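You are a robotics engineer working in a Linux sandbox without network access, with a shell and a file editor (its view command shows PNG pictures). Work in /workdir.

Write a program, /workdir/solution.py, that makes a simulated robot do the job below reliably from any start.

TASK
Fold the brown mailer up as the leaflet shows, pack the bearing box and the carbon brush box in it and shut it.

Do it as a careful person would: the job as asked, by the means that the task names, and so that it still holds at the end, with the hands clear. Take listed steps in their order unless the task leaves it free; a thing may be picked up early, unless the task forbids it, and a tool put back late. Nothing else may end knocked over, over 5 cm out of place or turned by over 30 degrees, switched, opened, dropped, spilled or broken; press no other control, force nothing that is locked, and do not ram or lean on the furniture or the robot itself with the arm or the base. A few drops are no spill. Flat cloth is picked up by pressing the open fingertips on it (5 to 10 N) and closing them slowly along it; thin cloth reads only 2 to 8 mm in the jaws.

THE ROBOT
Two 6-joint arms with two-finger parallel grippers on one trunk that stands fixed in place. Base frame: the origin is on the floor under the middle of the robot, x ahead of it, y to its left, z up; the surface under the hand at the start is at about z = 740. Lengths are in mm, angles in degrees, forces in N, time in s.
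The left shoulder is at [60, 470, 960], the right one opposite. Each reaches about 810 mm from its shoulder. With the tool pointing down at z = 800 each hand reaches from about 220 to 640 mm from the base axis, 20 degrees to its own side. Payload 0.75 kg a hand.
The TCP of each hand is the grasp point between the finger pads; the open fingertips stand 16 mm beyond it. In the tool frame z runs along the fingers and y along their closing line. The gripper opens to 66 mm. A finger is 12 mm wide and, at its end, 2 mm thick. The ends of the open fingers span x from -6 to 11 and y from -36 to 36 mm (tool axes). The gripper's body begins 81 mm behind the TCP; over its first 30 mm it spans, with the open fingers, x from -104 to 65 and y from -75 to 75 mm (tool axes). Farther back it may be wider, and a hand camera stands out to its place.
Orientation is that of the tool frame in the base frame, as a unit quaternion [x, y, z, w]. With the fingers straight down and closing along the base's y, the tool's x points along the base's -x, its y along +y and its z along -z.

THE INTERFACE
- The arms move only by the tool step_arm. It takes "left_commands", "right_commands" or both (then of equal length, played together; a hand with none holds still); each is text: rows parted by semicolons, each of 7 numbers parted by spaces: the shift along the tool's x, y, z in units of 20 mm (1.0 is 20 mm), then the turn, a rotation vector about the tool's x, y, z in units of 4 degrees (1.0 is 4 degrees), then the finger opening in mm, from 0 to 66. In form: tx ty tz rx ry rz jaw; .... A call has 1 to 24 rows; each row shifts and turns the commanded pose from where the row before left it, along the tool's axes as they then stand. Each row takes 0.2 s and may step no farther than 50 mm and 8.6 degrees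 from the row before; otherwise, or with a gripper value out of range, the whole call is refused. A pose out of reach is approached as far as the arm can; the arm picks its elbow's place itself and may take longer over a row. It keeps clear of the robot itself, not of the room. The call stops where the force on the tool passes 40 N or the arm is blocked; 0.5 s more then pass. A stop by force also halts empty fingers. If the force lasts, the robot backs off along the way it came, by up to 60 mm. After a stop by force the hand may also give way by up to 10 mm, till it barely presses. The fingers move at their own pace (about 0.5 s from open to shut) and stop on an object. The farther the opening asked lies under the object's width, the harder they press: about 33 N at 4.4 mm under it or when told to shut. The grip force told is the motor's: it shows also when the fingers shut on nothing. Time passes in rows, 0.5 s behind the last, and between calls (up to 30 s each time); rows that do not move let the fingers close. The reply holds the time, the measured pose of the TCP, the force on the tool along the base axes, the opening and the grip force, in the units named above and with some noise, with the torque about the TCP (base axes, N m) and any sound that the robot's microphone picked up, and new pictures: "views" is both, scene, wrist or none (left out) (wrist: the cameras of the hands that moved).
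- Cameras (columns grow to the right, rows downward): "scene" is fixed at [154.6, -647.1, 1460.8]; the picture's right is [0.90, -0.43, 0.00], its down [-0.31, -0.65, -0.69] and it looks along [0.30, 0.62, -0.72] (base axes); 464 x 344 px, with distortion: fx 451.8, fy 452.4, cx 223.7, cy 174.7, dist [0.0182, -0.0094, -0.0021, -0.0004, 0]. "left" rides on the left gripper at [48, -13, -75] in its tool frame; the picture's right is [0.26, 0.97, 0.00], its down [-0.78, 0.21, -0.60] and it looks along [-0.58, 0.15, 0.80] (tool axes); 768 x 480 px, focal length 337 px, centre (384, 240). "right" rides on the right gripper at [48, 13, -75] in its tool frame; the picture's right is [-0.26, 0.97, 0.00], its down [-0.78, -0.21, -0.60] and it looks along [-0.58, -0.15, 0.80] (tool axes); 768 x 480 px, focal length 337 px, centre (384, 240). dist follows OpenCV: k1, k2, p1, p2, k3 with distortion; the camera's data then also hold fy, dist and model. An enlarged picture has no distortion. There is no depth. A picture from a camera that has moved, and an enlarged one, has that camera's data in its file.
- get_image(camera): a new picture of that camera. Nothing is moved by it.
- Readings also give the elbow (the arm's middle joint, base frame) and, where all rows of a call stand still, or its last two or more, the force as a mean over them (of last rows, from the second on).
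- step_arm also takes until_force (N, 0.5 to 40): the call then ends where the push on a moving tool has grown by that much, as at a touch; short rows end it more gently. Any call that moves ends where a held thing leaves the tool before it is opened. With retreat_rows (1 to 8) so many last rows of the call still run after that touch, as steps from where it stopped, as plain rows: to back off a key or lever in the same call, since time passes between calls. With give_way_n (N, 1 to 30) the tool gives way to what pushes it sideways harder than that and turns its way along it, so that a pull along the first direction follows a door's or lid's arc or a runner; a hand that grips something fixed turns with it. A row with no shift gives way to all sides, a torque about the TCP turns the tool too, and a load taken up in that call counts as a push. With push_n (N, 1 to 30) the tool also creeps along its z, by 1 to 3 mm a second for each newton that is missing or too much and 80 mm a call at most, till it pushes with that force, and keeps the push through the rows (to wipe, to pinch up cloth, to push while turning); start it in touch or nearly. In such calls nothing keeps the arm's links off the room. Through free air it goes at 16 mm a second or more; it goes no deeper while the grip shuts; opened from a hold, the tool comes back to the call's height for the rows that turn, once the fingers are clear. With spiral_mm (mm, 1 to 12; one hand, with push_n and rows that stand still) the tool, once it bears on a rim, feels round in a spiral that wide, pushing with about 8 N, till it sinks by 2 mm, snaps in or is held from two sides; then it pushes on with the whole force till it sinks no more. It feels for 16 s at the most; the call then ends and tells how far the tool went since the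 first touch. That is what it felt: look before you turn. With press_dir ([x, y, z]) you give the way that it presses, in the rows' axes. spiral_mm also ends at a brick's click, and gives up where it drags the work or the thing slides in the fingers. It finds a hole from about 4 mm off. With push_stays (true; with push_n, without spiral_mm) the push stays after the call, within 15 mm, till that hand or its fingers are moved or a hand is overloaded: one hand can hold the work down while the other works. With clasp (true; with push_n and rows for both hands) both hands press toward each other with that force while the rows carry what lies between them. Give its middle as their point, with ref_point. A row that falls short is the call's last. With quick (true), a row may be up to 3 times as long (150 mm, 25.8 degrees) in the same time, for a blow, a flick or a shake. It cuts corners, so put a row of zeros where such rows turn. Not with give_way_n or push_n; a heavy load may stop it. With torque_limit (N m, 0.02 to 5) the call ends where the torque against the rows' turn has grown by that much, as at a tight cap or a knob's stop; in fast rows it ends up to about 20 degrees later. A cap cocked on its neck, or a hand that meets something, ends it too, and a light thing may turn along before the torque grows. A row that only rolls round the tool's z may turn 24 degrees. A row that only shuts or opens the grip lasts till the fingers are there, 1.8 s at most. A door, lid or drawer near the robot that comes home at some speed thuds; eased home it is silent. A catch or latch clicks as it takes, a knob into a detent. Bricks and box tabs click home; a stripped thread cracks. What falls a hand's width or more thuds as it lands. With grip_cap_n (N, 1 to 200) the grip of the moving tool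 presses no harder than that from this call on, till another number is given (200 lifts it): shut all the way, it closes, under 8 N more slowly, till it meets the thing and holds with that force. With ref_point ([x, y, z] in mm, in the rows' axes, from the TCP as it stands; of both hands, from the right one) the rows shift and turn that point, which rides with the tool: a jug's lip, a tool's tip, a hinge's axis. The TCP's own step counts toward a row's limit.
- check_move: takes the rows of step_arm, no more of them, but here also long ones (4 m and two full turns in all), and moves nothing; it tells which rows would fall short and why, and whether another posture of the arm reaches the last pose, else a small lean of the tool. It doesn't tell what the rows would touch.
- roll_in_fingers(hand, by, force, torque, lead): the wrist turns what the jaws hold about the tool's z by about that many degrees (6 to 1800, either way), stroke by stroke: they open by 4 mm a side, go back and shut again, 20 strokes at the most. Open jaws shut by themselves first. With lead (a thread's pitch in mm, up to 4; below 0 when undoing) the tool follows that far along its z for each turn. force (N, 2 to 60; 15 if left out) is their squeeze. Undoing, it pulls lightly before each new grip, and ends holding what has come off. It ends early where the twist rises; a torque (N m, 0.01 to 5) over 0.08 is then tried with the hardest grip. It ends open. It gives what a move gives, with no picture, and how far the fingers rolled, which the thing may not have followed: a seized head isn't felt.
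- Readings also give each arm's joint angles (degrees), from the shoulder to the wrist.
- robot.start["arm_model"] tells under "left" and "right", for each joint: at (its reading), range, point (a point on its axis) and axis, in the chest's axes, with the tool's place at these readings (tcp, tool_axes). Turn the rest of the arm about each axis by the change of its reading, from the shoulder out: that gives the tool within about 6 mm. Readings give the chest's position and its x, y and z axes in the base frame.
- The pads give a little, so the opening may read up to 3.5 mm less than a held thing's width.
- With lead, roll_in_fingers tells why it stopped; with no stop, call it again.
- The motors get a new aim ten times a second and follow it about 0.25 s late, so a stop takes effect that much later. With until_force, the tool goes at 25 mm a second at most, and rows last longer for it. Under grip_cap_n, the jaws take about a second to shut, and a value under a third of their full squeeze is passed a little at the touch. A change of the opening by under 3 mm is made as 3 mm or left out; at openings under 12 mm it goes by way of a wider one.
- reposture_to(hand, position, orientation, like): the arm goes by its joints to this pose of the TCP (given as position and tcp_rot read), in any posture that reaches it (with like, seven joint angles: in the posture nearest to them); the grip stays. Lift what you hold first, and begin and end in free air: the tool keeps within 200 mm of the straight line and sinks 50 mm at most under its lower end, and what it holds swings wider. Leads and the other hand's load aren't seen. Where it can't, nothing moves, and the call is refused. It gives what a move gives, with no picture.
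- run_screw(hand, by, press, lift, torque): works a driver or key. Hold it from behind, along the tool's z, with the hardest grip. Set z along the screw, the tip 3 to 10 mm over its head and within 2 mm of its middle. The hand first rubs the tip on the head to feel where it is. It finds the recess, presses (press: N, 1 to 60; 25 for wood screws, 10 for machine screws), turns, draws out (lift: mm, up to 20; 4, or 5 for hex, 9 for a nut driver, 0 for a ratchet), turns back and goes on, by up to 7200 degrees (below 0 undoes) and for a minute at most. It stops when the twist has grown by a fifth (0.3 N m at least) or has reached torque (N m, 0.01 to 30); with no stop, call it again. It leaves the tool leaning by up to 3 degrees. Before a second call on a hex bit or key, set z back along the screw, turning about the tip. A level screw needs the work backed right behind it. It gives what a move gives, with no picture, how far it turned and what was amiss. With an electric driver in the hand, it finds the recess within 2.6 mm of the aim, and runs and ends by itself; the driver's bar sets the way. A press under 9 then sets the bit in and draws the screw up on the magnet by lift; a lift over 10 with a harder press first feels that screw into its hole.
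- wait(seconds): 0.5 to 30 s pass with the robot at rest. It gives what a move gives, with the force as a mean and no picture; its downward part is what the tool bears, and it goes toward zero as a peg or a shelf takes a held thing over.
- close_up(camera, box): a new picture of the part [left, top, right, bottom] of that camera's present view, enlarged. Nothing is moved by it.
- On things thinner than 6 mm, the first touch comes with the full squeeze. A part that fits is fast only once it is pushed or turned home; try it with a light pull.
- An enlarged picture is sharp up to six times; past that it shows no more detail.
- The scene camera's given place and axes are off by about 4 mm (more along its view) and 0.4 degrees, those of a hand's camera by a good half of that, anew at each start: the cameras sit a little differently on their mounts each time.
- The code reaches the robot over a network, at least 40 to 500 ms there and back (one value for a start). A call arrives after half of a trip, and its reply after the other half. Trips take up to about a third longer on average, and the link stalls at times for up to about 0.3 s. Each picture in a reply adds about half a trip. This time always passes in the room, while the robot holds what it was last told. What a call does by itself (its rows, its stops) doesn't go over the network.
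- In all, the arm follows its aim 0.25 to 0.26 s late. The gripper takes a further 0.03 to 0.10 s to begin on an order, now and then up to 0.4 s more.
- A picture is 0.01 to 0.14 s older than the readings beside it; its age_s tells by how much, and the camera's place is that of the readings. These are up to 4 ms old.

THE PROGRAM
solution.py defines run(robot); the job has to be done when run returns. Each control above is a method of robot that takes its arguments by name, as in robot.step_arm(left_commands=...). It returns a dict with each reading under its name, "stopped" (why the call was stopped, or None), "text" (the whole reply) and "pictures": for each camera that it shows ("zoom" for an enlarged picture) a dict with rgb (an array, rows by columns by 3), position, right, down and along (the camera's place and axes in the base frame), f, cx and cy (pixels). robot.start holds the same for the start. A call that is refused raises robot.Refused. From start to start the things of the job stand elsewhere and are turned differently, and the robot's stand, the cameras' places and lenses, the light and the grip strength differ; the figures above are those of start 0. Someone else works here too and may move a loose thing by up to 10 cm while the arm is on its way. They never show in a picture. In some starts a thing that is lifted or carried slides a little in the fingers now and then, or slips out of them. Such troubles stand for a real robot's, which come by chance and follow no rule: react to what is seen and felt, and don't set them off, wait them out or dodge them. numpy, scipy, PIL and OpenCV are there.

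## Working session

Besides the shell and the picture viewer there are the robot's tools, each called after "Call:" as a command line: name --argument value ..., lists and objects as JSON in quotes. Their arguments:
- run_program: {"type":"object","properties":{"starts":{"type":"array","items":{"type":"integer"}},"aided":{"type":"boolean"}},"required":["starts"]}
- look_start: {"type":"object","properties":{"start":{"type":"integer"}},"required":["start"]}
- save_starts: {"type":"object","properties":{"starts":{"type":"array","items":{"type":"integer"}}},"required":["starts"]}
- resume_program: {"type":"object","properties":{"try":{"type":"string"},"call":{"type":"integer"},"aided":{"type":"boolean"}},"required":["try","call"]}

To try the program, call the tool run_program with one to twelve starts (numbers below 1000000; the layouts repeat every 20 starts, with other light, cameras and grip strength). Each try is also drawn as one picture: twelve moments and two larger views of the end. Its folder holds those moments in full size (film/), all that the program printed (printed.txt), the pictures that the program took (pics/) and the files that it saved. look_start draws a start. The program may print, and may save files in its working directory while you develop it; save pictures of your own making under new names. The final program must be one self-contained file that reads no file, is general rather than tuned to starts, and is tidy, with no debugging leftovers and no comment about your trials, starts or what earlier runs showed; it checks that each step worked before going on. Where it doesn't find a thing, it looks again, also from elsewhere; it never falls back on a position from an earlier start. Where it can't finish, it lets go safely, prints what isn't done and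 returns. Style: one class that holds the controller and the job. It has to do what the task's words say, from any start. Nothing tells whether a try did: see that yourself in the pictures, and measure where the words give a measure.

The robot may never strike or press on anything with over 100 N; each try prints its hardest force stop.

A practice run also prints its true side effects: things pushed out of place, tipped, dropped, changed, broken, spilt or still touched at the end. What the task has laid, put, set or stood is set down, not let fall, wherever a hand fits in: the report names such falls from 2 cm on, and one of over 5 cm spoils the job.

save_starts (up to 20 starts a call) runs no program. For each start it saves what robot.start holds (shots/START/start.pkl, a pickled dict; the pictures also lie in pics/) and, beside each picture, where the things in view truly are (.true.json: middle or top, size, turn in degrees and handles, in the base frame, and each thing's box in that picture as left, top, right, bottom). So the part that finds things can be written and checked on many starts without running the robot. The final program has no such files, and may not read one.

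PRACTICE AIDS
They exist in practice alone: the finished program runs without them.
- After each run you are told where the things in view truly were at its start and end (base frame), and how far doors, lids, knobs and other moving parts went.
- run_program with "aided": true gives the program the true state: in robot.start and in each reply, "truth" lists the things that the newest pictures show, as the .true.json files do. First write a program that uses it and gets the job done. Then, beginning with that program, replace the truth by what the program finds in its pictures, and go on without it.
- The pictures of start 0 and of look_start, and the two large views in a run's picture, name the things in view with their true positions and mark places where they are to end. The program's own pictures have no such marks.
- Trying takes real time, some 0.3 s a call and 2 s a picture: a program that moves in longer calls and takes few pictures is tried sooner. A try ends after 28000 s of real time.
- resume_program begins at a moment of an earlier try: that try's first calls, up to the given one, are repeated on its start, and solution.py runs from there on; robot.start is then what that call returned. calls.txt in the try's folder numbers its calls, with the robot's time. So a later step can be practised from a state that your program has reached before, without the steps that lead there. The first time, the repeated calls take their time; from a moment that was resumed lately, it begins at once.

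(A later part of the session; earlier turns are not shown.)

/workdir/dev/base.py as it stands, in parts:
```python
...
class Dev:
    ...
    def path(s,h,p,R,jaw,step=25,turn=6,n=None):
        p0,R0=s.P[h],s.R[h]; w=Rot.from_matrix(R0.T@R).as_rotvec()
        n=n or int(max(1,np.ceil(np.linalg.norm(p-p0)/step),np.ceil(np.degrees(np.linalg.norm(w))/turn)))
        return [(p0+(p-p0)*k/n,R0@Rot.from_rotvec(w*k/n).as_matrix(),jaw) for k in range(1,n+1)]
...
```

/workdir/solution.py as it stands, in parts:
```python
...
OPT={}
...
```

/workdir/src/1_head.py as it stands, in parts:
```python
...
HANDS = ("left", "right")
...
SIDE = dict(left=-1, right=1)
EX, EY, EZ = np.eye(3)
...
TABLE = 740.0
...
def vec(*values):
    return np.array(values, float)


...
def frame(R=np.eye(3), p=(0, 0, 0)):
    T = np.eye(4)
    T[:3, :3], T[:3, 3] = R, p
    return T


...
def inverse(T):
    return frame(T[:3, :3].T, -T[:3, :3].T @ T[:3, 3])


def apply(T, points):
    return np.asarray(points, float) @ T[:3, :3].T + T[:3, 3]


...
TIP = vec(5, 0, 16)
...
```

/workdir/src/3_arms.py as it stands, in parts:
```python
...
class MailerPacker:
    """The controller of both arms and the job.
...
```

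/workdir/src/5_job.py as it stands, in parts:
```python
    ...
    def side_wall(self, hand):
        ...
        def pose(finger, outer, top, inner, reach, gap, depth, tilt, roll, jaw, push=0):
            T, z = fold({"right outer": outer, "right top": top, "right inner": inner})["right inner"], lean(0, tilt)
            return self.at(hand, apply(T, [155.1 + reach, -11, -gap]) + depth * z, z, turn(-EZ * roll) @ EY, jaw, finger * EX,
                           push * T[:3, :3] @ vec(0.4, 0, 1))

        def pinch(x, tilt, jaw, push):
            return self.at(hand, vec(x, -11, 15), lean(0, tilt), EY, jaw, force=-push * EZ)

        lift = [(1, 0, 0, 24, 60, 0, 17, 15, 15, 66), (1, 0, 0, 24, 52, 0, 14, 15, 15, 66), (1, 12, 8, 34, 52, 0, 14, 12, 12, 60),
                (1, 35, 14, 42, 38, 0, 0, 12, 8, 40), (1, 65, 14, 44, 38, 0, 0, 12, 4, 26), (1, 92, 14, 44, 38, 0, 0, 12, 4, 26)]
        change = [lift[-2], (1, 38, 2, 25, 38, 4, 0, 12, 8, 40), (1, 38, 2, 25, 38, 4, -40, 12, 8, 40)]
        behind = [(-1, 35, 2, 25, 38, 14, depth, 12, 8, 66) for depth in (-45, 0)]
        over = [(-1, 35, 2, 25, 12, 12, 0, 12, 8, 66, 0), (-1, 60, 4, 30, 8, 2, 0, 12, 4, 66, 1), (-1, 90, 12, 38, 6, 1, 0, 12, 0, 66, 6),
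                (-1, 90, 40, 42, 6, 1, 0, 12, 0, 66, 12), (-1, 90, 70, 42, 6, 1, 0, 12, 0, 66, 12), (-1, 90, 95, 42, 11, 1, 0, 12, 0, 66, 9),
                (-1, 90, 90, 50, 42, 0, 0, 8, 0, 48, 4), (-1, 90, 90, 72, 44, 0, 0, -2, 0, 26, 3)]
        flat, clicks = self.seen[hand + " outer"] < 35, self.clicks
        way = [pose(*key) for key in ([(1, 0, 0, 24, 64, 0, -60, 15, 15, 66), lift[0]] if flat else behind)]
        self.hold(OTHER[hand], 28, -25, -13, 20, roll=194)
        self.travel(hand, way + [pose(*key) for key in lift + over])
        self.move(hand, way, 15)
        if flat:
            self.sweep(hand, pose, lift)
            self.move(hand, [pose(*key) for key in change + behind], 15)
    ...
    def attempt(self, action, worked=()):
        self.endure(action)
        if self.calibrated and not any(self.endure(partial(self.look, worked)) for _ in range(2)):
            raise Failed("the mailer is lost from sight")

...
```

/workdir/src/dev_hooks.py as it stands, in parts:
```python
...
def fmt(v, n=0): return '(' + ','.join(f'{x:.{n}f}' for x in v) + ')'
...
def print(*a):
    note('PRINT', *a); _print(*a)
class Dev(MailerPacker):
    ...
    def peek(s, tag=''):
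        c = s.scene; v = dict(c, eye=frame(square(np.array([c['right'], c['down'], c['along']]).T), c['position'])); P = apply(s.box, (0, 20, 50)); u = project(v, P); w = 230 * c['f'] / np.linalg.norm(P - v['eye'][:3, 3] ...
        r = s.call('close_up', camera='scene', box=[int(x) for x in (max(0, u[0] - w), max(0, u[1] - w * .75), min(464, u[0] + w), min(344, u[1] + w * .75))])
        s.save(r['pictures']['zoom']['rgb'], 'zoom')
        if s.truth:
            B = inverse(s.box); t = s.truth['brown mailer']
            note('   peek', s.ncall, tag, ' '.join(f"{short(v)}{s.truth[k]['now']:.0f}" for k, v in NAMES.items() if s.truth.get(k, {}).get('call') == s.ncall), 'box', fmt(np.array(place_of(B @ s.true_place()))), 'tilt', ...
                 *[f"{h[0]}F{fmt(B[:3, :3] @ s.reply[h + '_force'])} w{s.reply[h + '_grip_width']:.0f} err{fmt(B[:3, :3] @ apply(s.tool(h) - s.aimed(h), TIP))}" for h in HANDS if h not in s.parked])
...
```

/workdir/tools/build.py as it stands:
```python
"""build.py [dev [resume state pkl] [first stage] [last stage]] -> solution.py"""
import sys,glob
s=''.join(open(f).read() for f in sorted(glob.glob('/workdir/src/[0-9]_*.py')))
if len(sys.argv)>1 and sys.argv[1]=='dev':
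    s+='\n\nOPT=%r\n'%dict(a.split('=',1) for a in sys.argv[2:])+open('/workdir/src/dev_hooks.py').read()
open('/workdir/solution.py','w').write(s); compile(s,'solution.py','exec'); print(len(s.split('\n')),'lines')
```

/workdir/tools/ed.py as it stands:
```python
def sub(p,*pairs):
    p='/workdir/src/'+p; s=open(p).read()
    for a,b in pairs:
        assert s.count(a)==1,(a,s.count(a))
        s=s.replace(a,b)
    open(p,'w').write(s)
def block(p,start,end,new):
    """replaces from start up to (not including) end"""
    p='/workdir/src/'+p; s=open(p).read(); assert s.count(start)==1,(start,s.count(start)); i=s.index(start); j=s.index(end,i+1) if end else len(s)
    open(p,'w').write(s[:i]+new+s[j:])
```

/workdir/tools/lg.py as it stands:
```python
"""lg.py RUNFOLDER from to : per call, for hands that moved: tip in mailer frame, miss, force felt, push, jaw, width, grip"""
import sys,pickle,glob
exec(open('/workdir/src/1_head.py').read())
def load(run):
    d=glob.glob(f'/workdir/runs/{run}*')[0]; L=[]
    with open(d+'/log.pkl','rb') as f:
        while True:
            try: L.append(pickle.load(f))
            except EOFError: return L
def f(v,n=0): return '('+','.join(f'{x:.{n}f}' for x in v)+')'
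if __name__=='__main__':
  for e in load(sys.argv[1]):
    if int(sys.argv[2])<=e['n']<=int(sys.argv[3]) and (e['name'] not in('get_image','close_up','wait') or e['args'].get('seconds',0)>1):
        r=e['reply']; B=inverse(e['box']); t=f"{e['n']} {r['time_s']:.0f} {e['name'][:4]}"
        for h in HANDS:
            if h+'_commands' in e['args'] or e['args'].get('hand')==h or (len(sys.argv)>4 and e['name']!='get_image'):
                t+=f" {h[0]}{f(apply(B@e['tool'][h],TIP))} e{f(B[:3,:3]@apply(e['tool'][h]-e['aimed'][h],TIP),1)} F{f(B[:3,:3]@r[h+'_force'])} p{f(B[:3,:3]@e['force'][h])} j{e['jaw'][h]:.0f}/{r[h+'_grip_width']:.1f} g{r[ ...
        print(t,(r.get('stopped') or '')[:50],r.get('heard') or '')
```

```bash
cd /workdir && cat > tools/sw.py <<'EOF'
"""sw.py RUNFOLDER... : side wall, the pushing finger's path about the top crease (X 93.2, z 56.6), per call"""
import sys
sys.path.insert(0,'/workdir/tools')
from lg import *
for run in sys.argv[1:]:
    L=load(run); out=[]; on=False; last=None
    for e in L:
        if e['op']!='side_wall' or e['name']!='step_arm': continue
        for h in HANDS:
            if h+'_commands' in e['args'] and e['jaw'][h]>=47 and e['force'][h].any() and e['tool'][h][2,3]<830:
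                B=inverse(e['box']); m=vec(SIDE[h],1,1); T=B@e['tool'][h]; r=e['reply']
                P=[m*apply(T,TIP+EY*s*e['jaw'][h]/2) for s in(1,-1)]; p=min(P,key=lambda p:p[0])-(93.2,0,56.6)
                if last is None or e['n']-last>5: out.append(f"\n {run} {h[0]} {e['n']}:")
                last=e['n']; F=m*(B[:3,:3]@r[h+'_force']); er=m*(B[:3,:3]@apply(e['tool'][h]-e['aimed'][h],TIP))
                out.append(f" {f(p[::2])}e{f(er[::2])}F{f(F[::2])}")
    print(''.join(out[:int(9)]),end='')
print()
EOF
python3 tools/sw.py 074_start3 075_start32 075_start35 075_start1 075_start8 075_start33 075_start36 075_start37 073_start3 070_start0 070_start2 070_start4 070_start6 070_start7 070_start9 | cut -c1-220
```

```text
 074_start3 l 651: (33,8)e(-1,0)F(3,1) (-8,14)e(-4,1)F(7,2) (-13,9)e(-3,0)F(6,7) (-15,-1)e(1,-2)F(2,8) (-18,-7)e(2,1)F(1,8) (-32,-33)e(3,-2)F(3,2)
 075_start32 l 744: (34,6)e(0,-1)F(3,-0) (-8,13)e(-4,0)F(6,2) (-13,8)e(-3,-0)F(6,9) (-12,-1)e(1,-3)F(-1,10) (-15,-7)e(1,-0)F(-2,10) (-32,-36)e(3,-4)F(2,3)
 075_start32 r 803: (33,8)e(-1,1)F(3,0)
 075_start35 l 581: (33,8)e(-1,1)F(3,2) (-8,14)e(-3,2)F(5,3) (-14,9)e(-4,1)F(5,7) (-10,-1)e(3,-3)F(-2,11) (-14,-2)e(2,5)F(3,15) (-31,-33)e(4,-1)F(2,2)
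 075_start35 r 644: (32,9)e(-2,2)F(3,1)
 075_start1 l 687: (33,6)e(-0,-1)F(3,1) (-9,13)e(-5,1)F(5,2) (-14,7)e(-4,-1)F(6,9) (-11,-1)e(2,-4)F(-1,10) (-14,-3)e(2,3)F(1,14) (-31,-36)e(4,-4)F(3,2)
 075_start1 l 726: (33,7)e(-1,-0)F(2,1)
 075_start8 l 716: (34,7)e(0,0)F(3,1) (-9,15)e(-5,3)F(4,3) (-14,10)e(-4,2)F(4,6) (-9,0)e(4,-2)F(-1,10) (-13,-2)e(3,5)F(1,13) (-31,-33)e(4,-2)F(2,2)
 075_start8 l 757: (33,8)e(-0,1)F(3,0)
 075_start33 l 647: (32,8)e(-2,1)F(3,-0) (-10,15)e(-6,2)F(5,2) (-15,9)e(-5,0)F(5,8) (-11,2)e(1,-0)F(-1,9) (-14,-3)e(2,3)F(2,12) (-33,-34)e(2,-3)F(3,4)
 075_start33 l 687: (33,8)e(-1,1)F(3,2)
 075_start36 l 652: (34,7)e(0,0)F(3,-0) (-10,15)e(-5,2)F(5,2) (-15,8)e(-5,-0)F(3,6) (-11,-2)e(2,-4)F(-2,8) (-14,-4)e(2,3)F(2,14) (-32,-34)e(3,-3)F(3,3)
 075_start36 l 693: (32,8)e(-1,1)F(2,1)
 075_start37 l 685: (33,7)e(-1,-0)F(3,0) (-9,14)e(-5,1)F(5,3) (-13,10)e(-3,2)F(4,8) (-11,0)e(2,-2)F(-1,8) (-15,-3)e(1,4)F(1,14) (-31,-34)e(4,-3)F(3,2)
 075_start37 l 726: (31,8)e(-2,1)F(2,1)
 073_start3 l 651: (30,16)e(-0,1)F(3,-0) (-13,16)e(-0,-1)F(5,2) (-18,8)e(1,-0)F(3,7) (-15,-5)e(5,-2)F(-2,8) (-16,-8)e(4,1)F(-2,10) (-30,-33)e(5,-2)F(3,2)
 070_start0 l 621: (29,18)e(-2,3)F(3,-1) (-13,18)e(-0,1)F(4,3) (-19,10)e(-0,1)F(2,7) (-15,-4)e(5,-1)F(-2,7) (-17,-5)e(3,4)F(-1,10) (-31,-30)e(4,2)F(4,3)
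 070_start0 l 662: (29,18)e(-1,2)F(4,1)
 070_start2 l 595: (30,16)e(-0,1)F(4,2) (-13,16)e(-1,-0)F(5,2) (-18,9)e(1,1)F(3,7) (-16,-4)e(4,-1)F(-3,10) (-17,-9)e(3,0)F(-4,7) (-31,-33)e(4,-2)F(3,3)
 070_start2 r 655: (29,16)e(-1,1)F(3,0)
 070_start4 l 674: (31,14)e(0,-2)F(4,0) (-11,14)e(1,-2)F(6,4) (-17,6)e(1,-2)F(3,7) (-16,-5)e(4,-2)F(-3,9) (-17,-10)e(3,-1)F(-3,6) (-30,-35)e(5,-3)F(3,2)
 070_start4 r 730: (29,16)e(-1,1)F(3,1)
 070_start6 l 751: (29,17)e(-1,2)F(4,0) (-13,16)e(-1,-0)F(6,2) (-19,8)e(-1,-0)F(3,6) (-17,-4)e(4,-1)F(-1,5) (-17,-6)e(3,3)F(-2,10) (-32,-32)e(3,-0)F(4,3)
 070_start6 r 811: (31,16)e(1,0)F(4,0)
 070_start7 l 517: (31,13)e(1,-2)F(4,1) (-12,14)e(0,-3)F(5,4) (-18,6)e(1,-2)F(4,8) (-16,-5)e(4,-2)F(-2,9) (-17,-11)e(3,-2)F(-4,7) (-29,-34)e(6,-3)F(4,2)
 070_start7 r 573: (30,16)e(-1,0)F(4,1)
 070_start9 l 642: (30,15)e(-1,-0)F(3,1) (-13,15)e(-1,-2)F(6,3) (-19,8)e(0,-0)F(4,8) (-17,-5)e(4,-3)F(-1,8) (-18,-10)e(3,-1)F(-3,6) (-32,-32)e(3,-1)F(3,3)
 070_start9 r 702: (30,15)e(0,-0)F(3,1)
```

```bash
cd /workdir && cat > /tmp/e.py <<'EOF'
exec(open('tools/ed.py').read())
sub('5_job.py',
('''jaw, finger * EX,
                           push * T[:3, :3] @ vec(0.4, 0, 1))''','''jaw, finger * EX, push * T[:3, 2])'''))
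block('5_job.py','''        over = [(-1, 35''','''                (-1, 90, 90, 50, 42''','''        over = [(-1, 35, 2, 25, 0, 14, 8, 12, 8, 66, 0), (-1, 65, 4, 25, 0, 7, 10, 0, 4, 66, 1), (-1, 90, 10, 25, 0, 6.5, 11, -15, 0, 66, 4),
                (-1, 90, 20, 25, 0, 6.5, 11, -15, 0, 66, 14), (-1, 90, 30, 15, 0, 6.5, 11, -15, 0, 66, 20), (-1, 90, 35, 10, 0, 6.5, 11, -15, 0, 66, 26), (-1, 90, 15, 25, 0, 6.5, 11, -15, 0, 66, 3),
                (-1, 82, 15, 30, 10, 3, 0, 0, 0, 66, 1), (-1, 90, 25, 42, 14, 1, 0, 12, 0, 66, 4),
                (-1, 90, 50, 42, 14, 1, 0, 12, 0, 66, 6), (-1, 90, 75, 42, 14, 1, 0, 12, 0, 66, 7), (-1, 90, 92, 42, 16, 1, 0, 12, 0, 66, 7),
''')
EOF
python3 /tmp/e.py && python3 tools/build.py dev resume=070_start3/625 peek=side_wall "do=s.attempt(partial(s.side_wall,'left'),['left outer'])"
```

```text
1504 lines
```

Call:
resume_program --try "070_start3" --call 625 --aided true

```text
start 3: the program ran to its end; ended at 979 s after 75 calls; force stops 0; side effects: none; picture: runs/076_start3/film.png
truly, at the start (base frame, mm): brown mailer middle [400.0, -139.0, 741.0], turned -92.0 degrees; bearing box middle [515.0, 159.0, 749.0], turned -105.0 degrees; brown mailer inside top [404.0, -139.0, 743.0], turned -92.0 degrees; carbon brush box middle [510.0, -423.0, 748.0], turned -62.0 degrees; brown mailer right inner wall middle [393.0, -321.0, 741.0], turned to 0.0 degrees (shut 90.0, open 0.0); brown mailer right wall top middle [394.0, -291.0, 741.0], turned to 0.0 degrees (shut 90.0, open 0.0); brown mailer right outer wall middle [395.0, -260.0, 741.0], turned to -0.0 degrees (shut 90.0, open 0.0); brown mailer right back ear middle [478.0, -257.0, 741.0], turned to 0.0 degrees (shut 90.0, open 0.0); brown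 mailer right front ear middle [313.0, -250.0, 741.0], turned to -0.0 degrees (shut 90.0, open 0.0); brown mailer left inner wall middle [407.0, 43.0, 741.0], turned to 0.0 degrees (shut 90.0, open 0.0); brown mailer left wall top middle [405.0, 13.0, 741.0], turned to 0.0 degrees (shut 90.0, open 0.0); brown mailer left front ear middle [321.0, -21.0, 741.0], turned to -0.0 degrees (shut 90.0, open 0.0); brown mailer left outer wall middle [404.0, -18.0, 741.0], turned to -0.0 degrees (shut 90.0, open 0.0); brown mailer right lid wing middle [563.0, -247.0, 741.0], turned to 0.0 degrees (shut 90.0, open 0.0); green plug middle [398.0, -568.0, 770.0], turned -90.0 degrees; brown plug middle [436.0, -568.0, 770.0], turned -90.0 degrees
truly, at the end (base frame, mm): brown mailer middle [376.0, -12.0, 741.0], turned -89.0 degrees; bearing box middle [538.0, 187.0, 749.0], turned -90.0 degrees; brown mailer inside top [380.0, -12.0, 743.0], turned -89.0 degrees; carbon brush box middle [510.0, -423.0, 748.0], turned -62.0 degrees; brown mailer left lid wing middle [435.0, 92.0, 853.0], turned to 1.2 degrees (shut 90.0, open 0.0); brown mailer right lid wing middle [440.0, -112.0, 853.0], turned to 0.0 degrees (shut 90.0, open 0.0); brown mailer left wall top middle [374.0, 78.0, 797.0], turned to 78.0 degrees (shut 90.0, open 0.0); brown mailer right inner wall middle [381.0, -192.0, 751.0], turned to 19.2 degrees (shut 90.0, open 0.0); brown mailer tuck flap middle [441.0, -10.0, 930.0], turned to -0.0 degrees (shut 90.0, open 0.0); brown mailer left outer wall middle [374.0, 82.0, 769.0], turned to 89.6 degrees (shut 90.0, open 0.0); brown mailer left front ear middle [342.0, 78.0, 768.0], turned to 89.5 degrees (shut 90.0, open 0.0); brown mailer right front ear middle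 [346.0, -102.0, 768.0], turned to 90.2 degrees (shut 90.0, open 0.0); brown mailer right wall top middle [380.0, -164.0, 742.0], turned to -0.0 degrees (shut 90.0, open 0.0); brown mailer left inner wall middle [374.0, 75.0, 771.0], turned to 101.1 degrees (shut 90.0, open 0.0); brown mailer left back ear middle [407.0, 79.0, 769.0], turned to 89.5 degrees (shut 90.0, open 0.0); brown mailer right back ear middle [411.0, -102.0, 769.0], turned to 87.9 degrees (shut 90.0, open 0.0)
truly, parts that move: brown mailer right inner wall turns from 90 (shut) to 0 (open) degrees: 0 at the start, 0 to 19.2 on the way, 19.2 at the end; brown mailer right wall top turns from 90 (shut) to 0 (open) degrees: 0 at the start, 0 to 0 on the way, -0 at the end; brown mailer right outer wall turns from 90 (shut) to 0 (open) degrees: -0 at the start, -0 to 0.4 on the way, 0.4 at the end; brown mailer right back ear turns from 90 (shut) to 0 (open) degrees: 0 at the start, 0 to 88 on the way, 87.9 at the end; brown mailer right front ear turns from 90 (shut) to 0 (open) degrees: -0 at the start, -0 to 90.4 on the way, 90.2 at the end; brown mailer left inner wall turns from 90 (shut) to 0 (open) degrees: 0 at the start, 0 to 111.9 on the way, 101.1 at the end; brown mailer left wall top turns from 90 (shut) to 0 (open) degrees: 0 at the start, -0.3 to 86.8 on the way, 78 at the end; brown mailer left front ear turns from 90 (shut) to 0 (open) degrees: -0 at the start, -0 to 111.7 on the way, 89.5 at the end
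```

```bash
cd /workdir && cat > tools/pk.sh <<'EOF'
#!/bin/bash
# pk.sh RUN : peeks, side wall only
cat /workdir/runs/$1*/dev.txt | sed -E 's/ (F[0-9]+|B[0-9]+|L-?[0-9]+|[lr]w-?[0-9]+|[lr][fb]e-?[0-9]+|ro-?0|rt-?0)//g; s/ tilt 0//; s/^ *peek //' | cut -c1-${2:-170}
EOF
chmod +x tools/pk.sh; tools/pk.sh 076 | tail -n +6
```

```text
649 (1,92,14,44,38) lo84 lt13 li55 box (2,-0,-0) lF(-5,-2,2) w26 err(-0,0,2) rF(-6,6,24) w0 err(1,-1,0)
653 (-1,65,4,25,0) lo69 lt3 li34 box (2,-1,-0) lF(-4,-3,0) w66 err(0,-1,1) rF(-7,6,23) w0 err(2,-1,0)
655 (-1,90,10,25,0) lo87 lt5 li37 box (2,-1,-0) lF(-6,-3,-0) w66 err(1,-2,1) rF(-6,5,22) w0 err(2,-2,0)
657 (-1,90,20,25,0) lo90 lt8 li34 box (2,-1,-0) lF(-11,-2,5) w64 err(5,-2,-1) rF(-4,5,25) w0 err(2,-2,0)
659 (-1,90,30,15,0) lo91 lt11 li34 box (2,-1,-0) lF(-13,-2,7) w64 err(5,-2,-0) rF(-4,5,24) w0 err(2,-2,0)
661 (-1,90,35,10,0) lo91 lt12 li34 box (2,-1,-0) lF(-15,-2,9) w64 err(5,-2,-0) rF(-4,3,25) w0 err(2,-2,1)
663 (-1,90,15,25,0) lo89 lt4 li36 box (3,-1,-0) lF(3,3,-1) w66 err(3,-3,0) rF(-5,3,24) w0 err(2,-2,1)
665 (-1,82,15,30,10) lo81 lt2 li31 box (3,-1,-0) lF(3,4,-1) w66 err(-0,-1,-1) rF(-4,4,25) w0 err(2,-2,1)
667 (-1,90,25,42,14) lo90 lt12 li50 box (3,-1,-0) lF(1,1,2) w65 err(-2,-1,-2) rF(-4,4,24) w0 err(2,-2,1)
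669 (-1,90,50,42,14) lo90 lt35 li56 box (3,-1,-0) lF(-6,-4,7) w66 err(-2,-1,-0) rF(-6,5,24) w0 err(3,-2,1)
671 (-1,90,75,42,14) lo89 lt74 li54 box (3,-1,-0) lF(2,-0,7) w66 err(-3,-1,-1) rF(-5,4,23) w0 err(3,-2,1)
673 (-1,90,92,42,16) lo85 lt73 li61 box (3,-1,-0) lF(4,-1,9) w66 err(-2,1,2) rF(-5,4,22) w0 err(3,-2,1)
675 (-1,90,90,50,42) lo88 lt82 li67 box (3,-1,-0) lF(-3,-2,2) w48 err(-4,0,-0) rF(-5,4,25) w0 err(3,-2,1)
678 (-1,90,90,72,44) lo89 lt87 li78 box (1,-2,-0) lF(-3,-3,2) w26 err(-1,0,2) rF(2,-1,4) w0 err(1,-2,1)
680 (86,-2,3,0) lo90 lt69 li111 box (1,-0,-1) lF(2,3,-3) w9 err(-2,2,3) rF(5,-2,7) w0 err(2,-2,0)
682 (89,10,3,-2) lo90 lt66 li112 box (0,-1,-0) lF(6,5,-1) w11 err(2,1,3) rF(2,0,8) w0 err(1,-2,1)
   683 click, click 
684 (90,-4,3,10) lo90 lt80 li100 box (-1,-2,-0) lF(-7,-4,11) w9 err(-0,-0,2) rF(0,0,4) w0 err(-0,-3,1)
686 (90,-4,3,16) lo90 lt80 li100 box (-1,-2,-0) lF(4,4,20) w9 err(-0,0,2) rF(1,0,3) w0 err(-0,-3,1)
688 (90,0,30,0) lo90 lt78 li101 box (-1,-2,-0) lF(5,3,-2) w30 err(-0,-1,-1) rF(2,-2,7) w0 err(-0,-3,1)
  look 700 t979 (381,-10,-88) off(0.5,-0.1,0.6) lo90/90 lt98/78 li87/101
cpu 1 time 978.8 calls 700
```

```bash
cd /workdir && cat > /tmp/e.py <<'EOF'
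exec(open('tools/ed.py').read())
block('5_job.py','''        over = [(-1, 35''','''                (-1, 90, 90, 50, 42''','''        over = [(-1, 35, 2, 25, 8, 12, 0, 12, 8, 66, 0), (-1, 60, 3, 30, 4, 2, 0, 12, 4, 66, 0), (-1, 90, 6, 34, 4, 1, 0, 12, 0, 66, 2),
                (-1, 90, 18, 46, 8, 1, 0, 12, 0, 66, 9), (-1, 90, 35, 48, 13, 1, 0, 12, 0, 66, 13), (-1, 90, 60, 46, 19, 1, 0, 12, 0, 66, 10),
                (-1, 90, 85, 44, 25, 1, 0, 12, 0, 66, 7), (-1, 90, 92, 44, 32, 1, 0, 12, 0, 66, 5),
''')
EOF
python3 /tmp/e.py && cat > exp/sw.py <<'EOF'
dx,dz=eval(OPT.get('off','0,0'))
at0=s.at
def at(hand,*a,**k):
    T,j,f=at0(hand,*a,**k)
    if hand=='left' and j>=48 and T[2,3]>TABLE+28: T=frame(p=s.box[:3,:3]@vec(-dx,0,dz))@T
    return T,j,f
s.at=at
class Enough(Exception): pass
sw0=s.sweep
def sweep(hand,pose,keys,step=10):
    if len(keys[0])==11 and len(keys)>4:
        for a,b in zip(keys,keys[1:]):
            for x,y in ((a,(np.array(a)+b)/2),((np.array(a)+b)/2,b)) if 0<b[10]-a[10] and b[10]>5 else ((a,b),):
                MailerPacker.sweep(s,hand,pose,[x,y],step); s.peek(fmt(np.array(y)[[1,2,3,4,10]]))
        if OPT.get('short'): raise Enough
    else: sw0(hand,pose,keys,step)
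s.sweep=sweep
try: s.attempt(partial(s.side_wall,'left'),['left outer','left top','left inner'])
except Enough: pass
EOF
python3 tools/build.py dev resume=070_start3/625 off=0,0 short=1 "do=exec(open('/workdir/exp/sw.py').read(),dict(globals(),s=s))"
```

```text
1503 lines
```

Call:
resume_program --try "070_start3" --call 625 --aided true

```text
start 3: the program ran to its end; ended at 894 s after 4 calls; force stops 0; side effects: none; picture: runs/077_start3/film.png
truly, at the start (base frame, mm): brown mailer middle [400.0, -139.0, 741.0], turned -92.0 degrees; bearing box middle [515.0, 159.0, 749.0], turned -105.0 degrees; brown mailer inside top [404.0, -139.0, 743.0], turned -92.0 degrees; carbon brush box middle [510.0, -423.0, 748.0], turned -62.0 degrees; brown mailer right inner wall middle [393.0, -321.0, 741.0], turned to 0.0 degrees (shut 90.0, open 0.0); brown mailer right wall top middle [394.0, -291.0, 741.0], turned to 0.0 degrees (shut 90.0, open 0.0); brown mailer right outer wall middle [395.0, -260.0, 741.0], turned to -0.0 degrees (shut 90.0, open 0.0); brown mailer right back ear middle [478.0, -257.0, 741.0], turned to 0.0 degrees (shut 90.0, open 0.0); brown mailer right front ear middle [313.0, -250.0, 741.0], turned to -0.0 degrees (shut 90.0, open 0.0); brown mailer left inner wall middle [407.0, 43.0, 741.0], turned to 0.0 degrees (shut 90.0, open 0.0); brown mailer left wall top middle [405.0, 13.0, 741.0], turned to 0.0 degrees (shut 90.0, open 0.0); brown mailer left front ear middle [321.0, -21.0, 741.0], turned to -0.0 degrees (shut 90.0, open 0.0); brown mailer left outer wall middle [404.0, -18.0, 741.0], turned to -0.0 degrees (shut 90.0, open 0.0); brown mailer right lid wing middle [563.0, -247.0, 741.0], turned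 to 0.0 degrees (shut 90.0, open 0.0); green plug middle [398.0, -568.0, 770.0], turned -90.0 degrees; brown plug middle [436.0, -568.0, 770.0], turned -90.0 degrees
truly, at the end (base frame, mm): brown mailer middle [379.0, -13.0, 741.0], turned -89.0 degrees; brown mailer inside top [383.0, -13.0, 743.0], turned -89.0 degrees; carbon brush box middle [510.0, -423.0, 748.0], turned -62.0 degrees; brown mailer left lid wing middle [440.0, 90.0, 852.0], turned to 1.2 degrees (shut 90.0, open 0.0); brown mailer right lid wing middle [444.0, -114.0, 852.0], turned to 0.0 degrees (shut 90.0, open 0.0); brown mailer left inner wall middle [376.0, 168.0, 751.0], turned to 19.2 degrees (shut 90.0, open 0.0); brown mailer right inner wall middle [382.0, -193.0, 751.0], turned to 19.2 degrees (shut 90.0, open 0.0); brown mailer tuck flap middle [448.0, -11.0, 930.0], turned to -0.0 degrees (shut 90.0, open 0.0); brown mailer left front ear middle [345.0, 77.0, 768.0], turned to 89.5 degrees (shut 90.0, open 0.0); brown mailer left wall top middle [376.0, 139.0, 742.0], turned to 0.7 degrees (shut 90.0, open 0.0); brown mailer right wall top middle [381.0, -164.0, 742.0], turned to -0.0 degrees (shut 90.0, open 0.0); brown mailer right front ear middle [348.0, -103.0, 768.0], turned to 90.4 degrees (shut 90.0, open 0.0); brown mailer left back ear middle [410.0, 79.0, 769.0], turned to 87.9 degrees (shut 90.0, open 0.0); brown mailer left outer wall middle [377.0, 108.0, 742.0], turned to 0.2 degrees (shut 90.0, open 0.0); brown mailer right back ear middle [414.0, -103.0, 769.0], turned to 88.0 degrees (shut 90.0, open 0.0); brown mailer right outer wall middle [381.0, -134.0, 742.0], turned to 0.2 degrees (shut 90.0, open 0.0)
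truly, parts that move: brown mailer right inner wall turns from 90 (shut) to 0 (open) degrees: 0 at the start, 0 to 19.2 on the way, 19.2 at the end; brown mailer right wall top turns from 90 (shut) to 0 (open) degrees: 0 at the start, 0 to 0 on the way, -0 at the end; brown mailer right outer wall turns from 90 (shut) to 0 (open) degrees: -0 at the start, -0 to 0.2 on the way, 0.2 at the end; brown mailer right back ear turns from 90 (shut) to 0 (open) degrees: 0 at the start, 0 to 88 on the way, 88 at the end; brown mailer right front ear turns from 90 (shut) to 0 (open) degrees: -0 at the start, -0 to 90.4 on the way, 90.4 at the end; brown mailer left inner wall turns from 90 (shut) to 0 (open) degrees: 0 at the start, 0 to 19.2 on the way, 19.2 at the end; brown mailer left wall top turns from 90 (shut) to 0 (open) degrees: 0 at the start, 0 to 0.7 on the way, 0.7 at the end; brown mailer left front ear turns from 90 (shut) to 0 (open) degrees: -0 at the start, -0 to 89.5 on the way, 89.5 at the end
Traceback (most recent call last):
  File "solution.py", line 1499, in run
    exec(OPT.get('do', 's.run()'))
    ~~~~^^^^^^^^^^^^^^^^^^^^^^^^^^
  File "<string>", line 1, in <module>
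  File "<string>", line 18, in <module>
  File "solution.py", line 1477, in attempt
    os.makedirs('state', exist_ok=True); pickle.dump(d, open(f'state/{s.ncall}.pkl', 'wb'))
                                         ~~~~~~~~~~~^^^^^^^^^^^^^^^^^^^^^^^^^^^^^^^^^^^^^^^
_pickle.PicklingError: Can't pickle <function at at 0x7faf6fccede0>: import of module '<run_path>' failed
```

```bash
cd /workdir && tools/pk.sh 077 | sed 's/ rF.*//; s/box ([^)]*)//'
```

```text
PRINT Traceback (most recent call last):
  File "solution.py", line 1499, in run
    exec(OPT.get('do', 's.run()'))
    ~~~~^^^^^^^^^^^^^^^^^^^^^^^^^^
  File "<string>", line 1, in <module>
  File "<string>", line 18, in <module>
  File "solution.py", line 1477, in attempt
    os.makedirs('state', exist_ok=True); pickle.dump(d, open(f'state/{s.ncall}.pkl', 'wb'))
                                         ~~~~~~~~~~~^^^^^^^^^^^^^^^^^^^^^^^^^^^^^^^^^^^^^^^
_pickle.PicklingError: Can't pickle <function at at 0x7faf6fccede0>: import of module '<run_path>' failed

cpu 0 time 893.5 calls 629
```

```bash
cd /workdir && sed -i "s/^s.at=at/type(s).at=staticmethod(at)/; s/^s.sweep=sweep/type(s).sweep=staticmethod(sweep)/" exp/sw.py && echo ok
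```

```text
ok
```

Call:
resume_program --try "070_start3" --call 625 --aided true

```text
start 3: the program ran to its end; ended at 941 s after 41 calls; force stops 0; side effects: mailer is still touched; mailer left inner is still touched; picture: runs/078_start3/film.png
truly, at the start (base frame, mm): brown mailer middle [400.0, -139.0, 741.0], turned -92.0 degrees; bearing box middle [515.0, 159.0, 749.0], turned -105.0 degrees; brown mailer inside top [404.0, -139.0, 743.0], turned -92.0 degrees; carbon brush box middle [510.0, -423.0, 748.0], turned -62.0 degrees; brown mailer right inner wall middle [393.0, -321.0, 741.0], turned to 0.0 degrees (shut 90.0, open 0.0); brown mailer right wall top middle [394.0, -291.0, 741.0], turned to 0.0 degrees (shut 90.0, open 0.0); brown mailer right outer wall middle [395.0, -260.0, 741.0], turned to -0.0 degrees (shut 90.0, open 0.0); brown mailer right back ear middle [478.0, -257.0, 741.0], turned to 0.0 degrees (shut 90.0, open 0.0); brown mailer right front ear middle [313.0, -250.0, 741.0], turned to -0.0 degrees (shut 90.0, open 0.0); brown mailer left inner wall middle [407.0, 43.0, 741.0], turned to 0.0 degrees (shut 90.0, open 0.0); brown mailer left wall top middle [405.0, 13.0, 741.0], turned to 0.0 degrees (shut 90.0, open 0.0); brown mailer left front ear middle [321.0, -21.0, 741.0], turned to -0.0 degrees (shut 90.0, open 0.0); brown mailer left outer wall middle [404.0, -18.0, 741.0], turned to -0.0 degrees (shut 90.0, open 0.0); brown mailer right lid wing middle [563.0, -247.0, 741.0], turned to 0.0 degrees (shut 90.0, open 0.0); green plug middle [398.0, -568.0, 770.0], turned -90.0 degrees; brown plug middle [436.0, -568.0, 770.0], turned -90.0 degrees
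truly, at the end (base frame, mm): brown mailer middle [377.0, -16.0, 741.0], turned -89.0 degrees; bearing box middle [538.0, 187.0, 749.0], turned -90.0 degrees; brown mailer inside top [381.0, -16.0, 743.0], turned -89.0 degrees; carbon brush box middle [510.0, -423.0, 748.0], turned -62.0 degrees; brown mailer left outer wall middle [375.0, 78.0, 769.0], turned to 88.1 degrees (shut 90.0, open 0.0); brown mailer left front ear middle [343.0, 74.0, 768.0], turned to 89.4 degrees (shut 90.0, open 0.0); brown mailer left inner wall middle [376.0, 58.0, 774.0], turned to 60.5 degrees (shut 90.0, open 0.0); brown mailer left wall top middle [375.0, 76.0, 797.0], turned to 88.9 degrees (shut 90.0, open 0.0); brown mailer left back ear middle [409.0, 75.0, 769.0], turned to 89.3 degrees (shut 90.0, open 0.0); brown mailer front wall middle [320.0, -16.0, 769.0], turned to 89.0 degrees (shut 90.0, open 0.0); brown mailer right front ear middle [346.0, -106.0, 768.0], turned to 90.3 degrees (shut 90.0, open 0.0); brown mailer right back ear middle [411.0, -106.0, 769.0], turned to 88.0 degrees (shut 90.0, open 0.0); brown mailer right outer wall middle [378.0, -137.0, 742.0], turned to 0.2 degrees (shut 90.0, open 0.0); brown mailer back wall middle [435.0, -15.0, 769.0], turned to 86.5 degrees (shut 90.0, open 0.0); brown mailer left lid wing middle [439.0, 87.0, 852.0], turned to 1.2 degrees (shut 90.0, open 0.0); brown mailer right wall top middle [379.0, -168.0, 742.0], turned to -0.0 degrees (shut 90.0, open 0.0)
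truly, parts that move: brown mailer right inner wall turns from 90 (shut) to 0 (open) degrees: 0 at the start, 0 to 19.2 on the way, 19.2 at the end; brown mailer right wall top turns from 90 (shut) to 0 (open) degrees: 0 at the start, 0 to 0 on the way, -0 at the end; brown mailer right outer wall turns from 90 (shut) to 0 (open) degrees: -0 at the start, -0 to 0.2 on the way, 0.2 at the end; brown mailer right back ear turns from 90 (shut) to 0 (open) degrees: 0 at the start, 0 to 88 on the way, 88 at the end; brown mailer right front ear turns from 90 (shut) to 0 (open) degrees: -0 at the start, -0 to 90.4 on the way, 90.3 at the end; brown mailer left inner wall turns from 90 (shut) to 0 (open) degrees: 0 at the start, 0 to 60.5 on the way, 60.5 at the end; brown mailer left wall top turns from 90 (shut) to 0 (open) degrees: 0 at the start, -0.3 to 88.9 on the way, 88.9 at the end; brown mailer left front ear turns from 90 (shut) to 0 (open) degrees: -0 at the start, -0 to 90.1 on the way, 89.4 at the end
```

```bash
cd /workdir && tools/pk.sh 078 | sed 's/ rF.*//; s/box ([^)]*)//'
```

```text
[629] side_wall left lo lt li try0
648 (60,3,30,4,0) lo60 lt3 li36  lF(-3,-2,-1) w66 err(-1,-1,-1)
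650 (90,6,34,4,2) lo88 lt3 li33  lF(-4,-2,2) w66 err(0,-0,0)
652 (90,12,40,6,6) lo90 lt3 li33  lF(-6,-2,3) w66 err(0,-2,-1)
654 (90,18,46,8,9) lo90 lt10 li44  lF(-7,-3,6) w65 err(-1,-2,-2)
656 (90,26,47,10,11) lo90 lt18 li52  lF(-8,-3,8) w65 err(-3,-2,-3)
658 (90,35,48,13,13) lo90 lt36 li52  lF(-7,-3,9) w66 err(-4,-2,-3)
660 (90,60,46,19,10) lo87 lt76 li50  lF(-3,-1,6) w66 err(-6,-1,-5)
662 (90,85,44,25,7) lo88 lt87 li59  lF(-1,-4,4) w66 err(-5,-1,-4)
664 (90,92,44,32,5) lo88 lt88 li57  lF(-2,-1,4) w66 err(-4,1,-1)
666 (90,90,50,42,4) lo88 lt89 li60  lF(-3,-3,3) w48 err(-4,0,-1)
cpu 1 time 940.7 calls 666
```

```bash
cd /workdir && python3 tools/build.py dev resume=070_start3/625 off=-2,4 short=1 "do=exec(open('/workdir/exp/sw.py').read(),dict(globals(),s=s))"
```

```text
1503 lines
```

Call:
resume_program --try "070_start3" --call 625 --aided true

```text
start 3: the program ran to its end; ended at 941 s after 42 calls; force stops 0; side effects: mailer is still touched; picture: runs/079_start3/film.png
truly, at the start (base frame, mm): brown mailer middle [400.0, -139.0, 741.0], turned -92.0 degrees; bearing box middle [515.0, 159.0, 749.0], turned -105.0 degrees; brown mailer inside top [404.0, -139.0, 743.0], turned -92.0 degrees; carbon brush box middle [510.0, -423.0, 748.0], turned -62.0 degrees; brown mailer right inner wall middle [393.0, -321.0, 741.0], turned to 0.0 degrees (shut 90.0, open 0.0); brown mailer right wall top middle [394.0, -291.0, 741.0], turned to 0.0 degrees (shut 90.0, open 0.0); brown mailer right outer wall middle [395.0, -260.0, 741.0], turned to -0.0 degrees (shut 90.0, open 0.0); brown mailer right back ear middle [478.0, -257.0, 741.0], turned to 0.0 degrees (shut 90.0, open 0.0); brown mailer right front ear middle [313.0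, -250.0, 741.0], turned to -0.0 degrees (shut 90.0, open 0.0); brown mailer left inner wall middle [407.0, 43.0, 741.0], turned to 0.0 degrees (shut 90.0, open 0.0); brown mailer left wall top middle [405.0, 13.0, 741.0], turned to 0.0 degrees (shut 90.0, open 0.0); brown mailer left front ear middle [321.0, -21.0, 741.0], turned to -0.0 degrees (shut 90.0, open 0.0); brown mailer left outer wall middle [404.0, -18.0, 741.0], turned to -0.0 degrees (shut 90.0, open 0.0); brown mailer right lid wing middle [563.0, -247.0, 741.0], turned to 0.0 degrees (shut 90.0, open 0.0); green plug middle [398.0, -568.0, 770.0], turned -90.0 degrees; brown plug middle [436.0, -568.0, 770.0], turned -90.0 degrees
truly, at the end (base frame, mm): brown mailer middle [377.0, -16.0, 741.0], turned -89.0 degrees; bearing box middle [538.0, 187.0, 749.0], turned -90.0 degrees; brown mailer inside top [381.0, -16.0, 743.0], turned -89.0 degrees; carbon brush box middle [510.0, -423.0, 748.0], turned -62.0 degrees; brown mailer left front ear middle [343.0, 74.0, 768.0], turned to 89.5 degrees (shut 90.0, open 0.0); brown mailer left outer wall middle [375.0, 105.0, 742.0], turned to 0.7 degrees (shut 90.0, open 0.0); brown mailer front wall middle [320.0, -17.0, 769.0], turned to 89.0 degrees (shut 90.0, open 0.0); brown mailer left back ear middle [409.0, 76.0, 769.0], turned to 87.9 degrees (shut 90.0, open 0.0); brown mailer right front ear middle [346.0, -106.0, 768.0], turned to 90.3 degrees (shut 90.0, open 0.0); brown mailer left wall top middle [375.0, 136.0, 742.0], turned to -0.5 degrees (shut 90.0, open 0.0); brown mailer right back ear middle [411.0, -106.0, 769.0], turned to 88.0 degrees (shut 90.0, open 0.0); brown mailer right outer wall middle [379.0, -137.0, 742.0], turned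 to 0.2 degrees (shut 90.0, open 0.0); brown mailer back wall middle [435.0, -15.0, 769.0], turned to 86.5 degrees (shut 90.0, open 0.0); brown mailer left inner wall middle [374.0, 165.0, 752.0], turned to 20.2 degrees (shut 90.0, open 0.0); brown mailer left lid wing middle [439.0, 87.0, 852.0], turned to 1.2 degrees (shut 90.0, open 0.0); brown mailer right wall top middle [379.0, -168.0, 742.0], turned to -0.0 degrees (shut 90.0, open 0.0)
truly, parts that move: brown mailer right inner wall turns from 90 (shut) to 0 (open) degrees: 0 at the start, 0 to 19.2 on the way, 19.2 at the end; brown mailer right wall top turns from 90 (shut) to 0 (open) degrees: 0 at the start, 0 to 0 on the way, -0 at the end; brown mailer right outer wall turns from 90 (shut) to 0 (open) degrees: -0 at the start, -0 to 0.2 on the way, 0.2 at the end; brown mailer right back ear turns from 90 (shut) to 0 (open) degrees: 0 at the start, 0 to 88 on the way, 88 at the end; brown mailer right front ear turns from 90 (shut) to 0 (open) degrees: -0 at the start, -0 to 90.4 on the way, 90.3 at the end; brown mailer left inner wall turns from 90 (shut) to 0 (open) degrees: 0 at the start, 0 to 44 on the way, 20.2 at the end; brown mailer left wall top turns from 90 (shut) to 0 (open) degrees: 0 at the start, -1.8 to 9.9 on the way, -0.5 at the end; brown mailer left front ear turns from 90 (shut) to 0 (open) degrees: -0 at the start, -0 to 89.5 on the way, 89.5 at the end
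```

```bash
cd /workdir && tools/pk.sh 079 | sed 's/ rF.*//; s/box ([^)]*)//'; python3 tools/build.py dev resume=070_start3/625 off=2,-3 short=1 "do=exec(open('/workdir/exp/sw.py').read(),dict(globals(),s=s))"
```

```text
[629] side_wall left lo lt li try0
649 (60,3,30,4,0) lo1 lt-0 li20  lF(-3,-3,-1) w66 err(-1,-1,-1)
651 (90,6,34,4,2) lo1 lt-0 li20  lF(-4,-3,0) w66 err(2,-2,-0)
653 (90,12,40,6,6) lo1 lt-0 li20  lF(-3,-3,1) w66 err(2,-5,-3)
655 (90,18,46,8,9) lo1 lt-0 li20  lF(-3,-2,0) w66 err(1,-6,-5)
657 (90,26,47,10,11) lo1 lt-0 li20  lF(-3,-3,-0) w66 err(-1,-6,-8)
659 (90,35,48,13,13) lo1 lt-0 li20  lF(-3,-3,0) w66 err(-5,-6,-11)
661 (90,60,46,19,10) lo1 lt-0 li20  lF(-3,-2,2) w66 err(-7,-2,-10)
663 (90,85,44,25,7) lo1 lt-0 li20  lF(-3,-2,1) w66 err(-9,-1,-8)
665 (90,92,44,32,5) lo1 lt-0 li20  lF(-3,-3,1) w66 err(-6,-1,-5)
667 (90,90,50,42,4) lo1 lt-0 li20  lF(-4,-2,1) w48 err(-6,-0,-5)
cpu 1 time 941.3 calls 667
1503 lines
```

Call:
resume_program --try "070_start3" --call 625 --aided true

```text
start 3: the program ran to its end; ended at 942 s after 42 calls; force stops 0; side effects: mailer is still touched; mailer left inner is still touched; picture: runs/080_start3/film.png
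truly, at the start (base frame, mm): brown mailer middle [400.0, -139.0, 741.0], turned -92.0 degrees; bearing box middle [515.0, 159.0, 749.0], turned -105.0 degrees; brown mailer inside top [404.0, -139.0, 743.0], turned -92.0 degrees; carbon brush box middle [510.0, -423.0, 748.0], turned -62.0 degrees; brown mailer right inner wall middle [393.0, -321.0, 741.0], turned to 0.0 degrees (shut 90.0, open 0.0); brown mailer right wall top middle [394.0, -291.0, 741.0], turned to 0.0 degrees (shut 90.0, open 0.0); brown mailer right outer wall middle [395.0, -260.0, 741.0], turned to -0.0 degrees (shut 90.0, open 0.0); brown mailer right back ear middle [478.0, -257.0, 741.0], turned to 0.0 degrees (shut 90.0, open 0.0); brown mailer right front ear middle [313.0, -250.0, 741.0], turned to -0.0 degrees (shut 90.0, open 0.0); brown mailer left inner wall middle [407.0, 43.0, 741.0], turned to 0.0 degrees (shut 90.0, open 0.0); brown mailer left wall top middle [405.0, 13.0, 741.0], turned to 0.0 degrees (shut 90.0, open 0.0); brown mailer left front ear middle [321.0, -21.0, 741.0], turned to -0.0 degrees (shut 90.0, open 0.0); brown mailer left outer wall middle [404.0, -18.0, 741.0], turned to -0.0 degrees (shut 90.0, open 0.0); brown mailer right lid wing middle [563.0, -247.0, 741.0], turned to 0.0 degrees (shut 90.0, open 0.0); green plug middle [398.0, -568.0, 770.0], turned -90.0 degrees; brown plug middle [436.0, -568.0, 770.0], turned -90.0 degrees
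truly, at the end (base frame, mm): brown mailer middle [377.0, -15.0, 741.0], turned -89.0 degrees; bearing box middle [538.0, 187.0, 749.0], turned -90.0 degrees; brown mailer inside top [381.0, -15.0, 743.0], turned -89.0 degrees; carbon brush box middle [510.0, -423.0, 748.0], turned -62.0 degrees; brown mailer left outer wall middle [375.0, 79.0, 769.0], turned to 88.7 degrees (shut 90.0, open 0.0); brown mailer left front ear middle [343.0, 74.0, 768.0], turned to 89.4 degrees (shut 90.0, open 0.0); brown mailer left inner wall middle [376.0, 59.0, 772.0], turned to 55.1 degrees (shut 90.0, open 0.0); brown mailer left wall top middle [375.0, 76.0, 796.0], turned to 97.6 degrees (shut 90.0, open 0.0); brown mailer left back ear middle [409.0, 75.0, 769.0], turned to 89.3 degrees (shut 90.0, open 0.0); brown mailer front wall middle [320.0, -16.0, 769.0], turned to 88.7 degrees (shut 90.0, open 0.0); brown mailer right front ear middle [346.0, -106.0, 768.0], turned to 90.3 degrees (shut 90.0, open 0.0); brown mailer right back ear middle [412.0, -106.0, 769.0], turned to 88.0 degrees (shut 90.0, open 0.0); brown mailer right outer wall middle [379.0, -136.0, 742.0], turned to 0.2 degrees (shut 90.0, open 0.0); brown mailer back wall middle [435.0, -14.0, 769.0], turned to 86.1 degrees (shut 90.0, open 0.0); brown mailer left lid wing middle [439.0, 88.0, 852.0], turned to 1.2 degrees (shut 90.0, open 0.0); brown mailer right wall top middle [379.0, -167.0, 742.0], turned to -0.0 degrees (shut 90.0, open 0.0)
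truly, parts that move: brown mailer right inner wall turns from 90 (shut) to 0 (open) degrees: 0 at the start, 0 to 19.2 on the way, 19.2 at the end; brown mailer right wall top turns from 90 (shut) to 0 (open) degrees: 0 at the start, 0 to 0 on the way, -0 at the end; brown mailer right outer wall turns from 90 (shut) to 0 (open) degrees: -0 at the start, -0 to 0.2 on the way, 0.2 at the end; brown mailer right back ear turns from 90 (shut) to 0 (open) degrees: 0 at the start, 0 to 88 on the way, 88 at the end; brown mailer right front ear turns from 90 (shut) to 0 (open) degrees: -0 at the start, -0 to 90.4 on the way, 90.3 at the end; brown mailer left inner wall turns from 90 (shut) to 0 (open) degrees: 0 at the start, 0 to 55.1 on the way, 55.1 at the end; brown mailer left wall top turns from 90 (shut) to 0 (open) degrees: 0 at the start, 0 to 98.1 on the way, 97.6 at the end; brown mailer left front ear turns from 90 (shut) to 0 (open) degrees: -0 at the start, -0 to 100.7 on the way, 89.4 at the end
```

```bash
cd /workdir && tools/pk.sh 080 | sed 's/ rF.*//; s/box ([^)]*)//'
```

```text
[629] side_wall left lo lt li try0
649 (60,3,30,4,0) lo63 lt4 li27  lF(-4,-3,0) w66 err(-1,-0,-0)
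651 (90,6,34,4,2) lo90 lt3 li23  lF(-3,-2,2) w66 err(1,-0,0)
653 (90,12,40,6,6) lo90 lt6 li23  lF(-7,-3,4) w65 err(-0,-1,-0)
655 (90,18,46,8,9) lo90 lt10 li25  lF(-9,-2,8) w65 err(-3,-1,-0)
657 (90,26,47,10,11) lo91 lt20 li30  lF(-9,-2,11) w65 err(-4,-0,-0)
659 (90,35,48,13,13) lo91 lt51 li30  lF(-7,-2,11) w65 err(-4,-1,-1)
661 (90,60,46,19,10) lo88 lt96 li34  lF(-2,-1,5) w66 err(-5,-1,-4)
663 (90,85,44,25,7) lo88 lt98 li48  lF(-2,-1,5) w66 err(-4,1,-1)
665 (90,92,44,32,5) lo89 lt98 li50  lF(-2,-3,5) w66 err(-2,0,-1)
667 (90,90,50,42,4) lo89 lt98 li55  lF(-3,-3,2) w48 err(-4,0,-2)
cpu 1 time 941.5 calls 667
```

```bash
cd /workdir && sed -i "s/if hand=='left' and j>=48 and T\[2,3\]>TABLE+28:/if hand=='left' and j>=48 and len(a)>4 and a[4] is not None and a[4][0]<0:/" exp/sw.py && python3 tools/build.py dev resume=070_start3/625 off=-2,4 short=1 "do=exec(open('/workdir/exp/sw.py').read(),dict(globals(),s=s))"
```

```text
1503 lines
```

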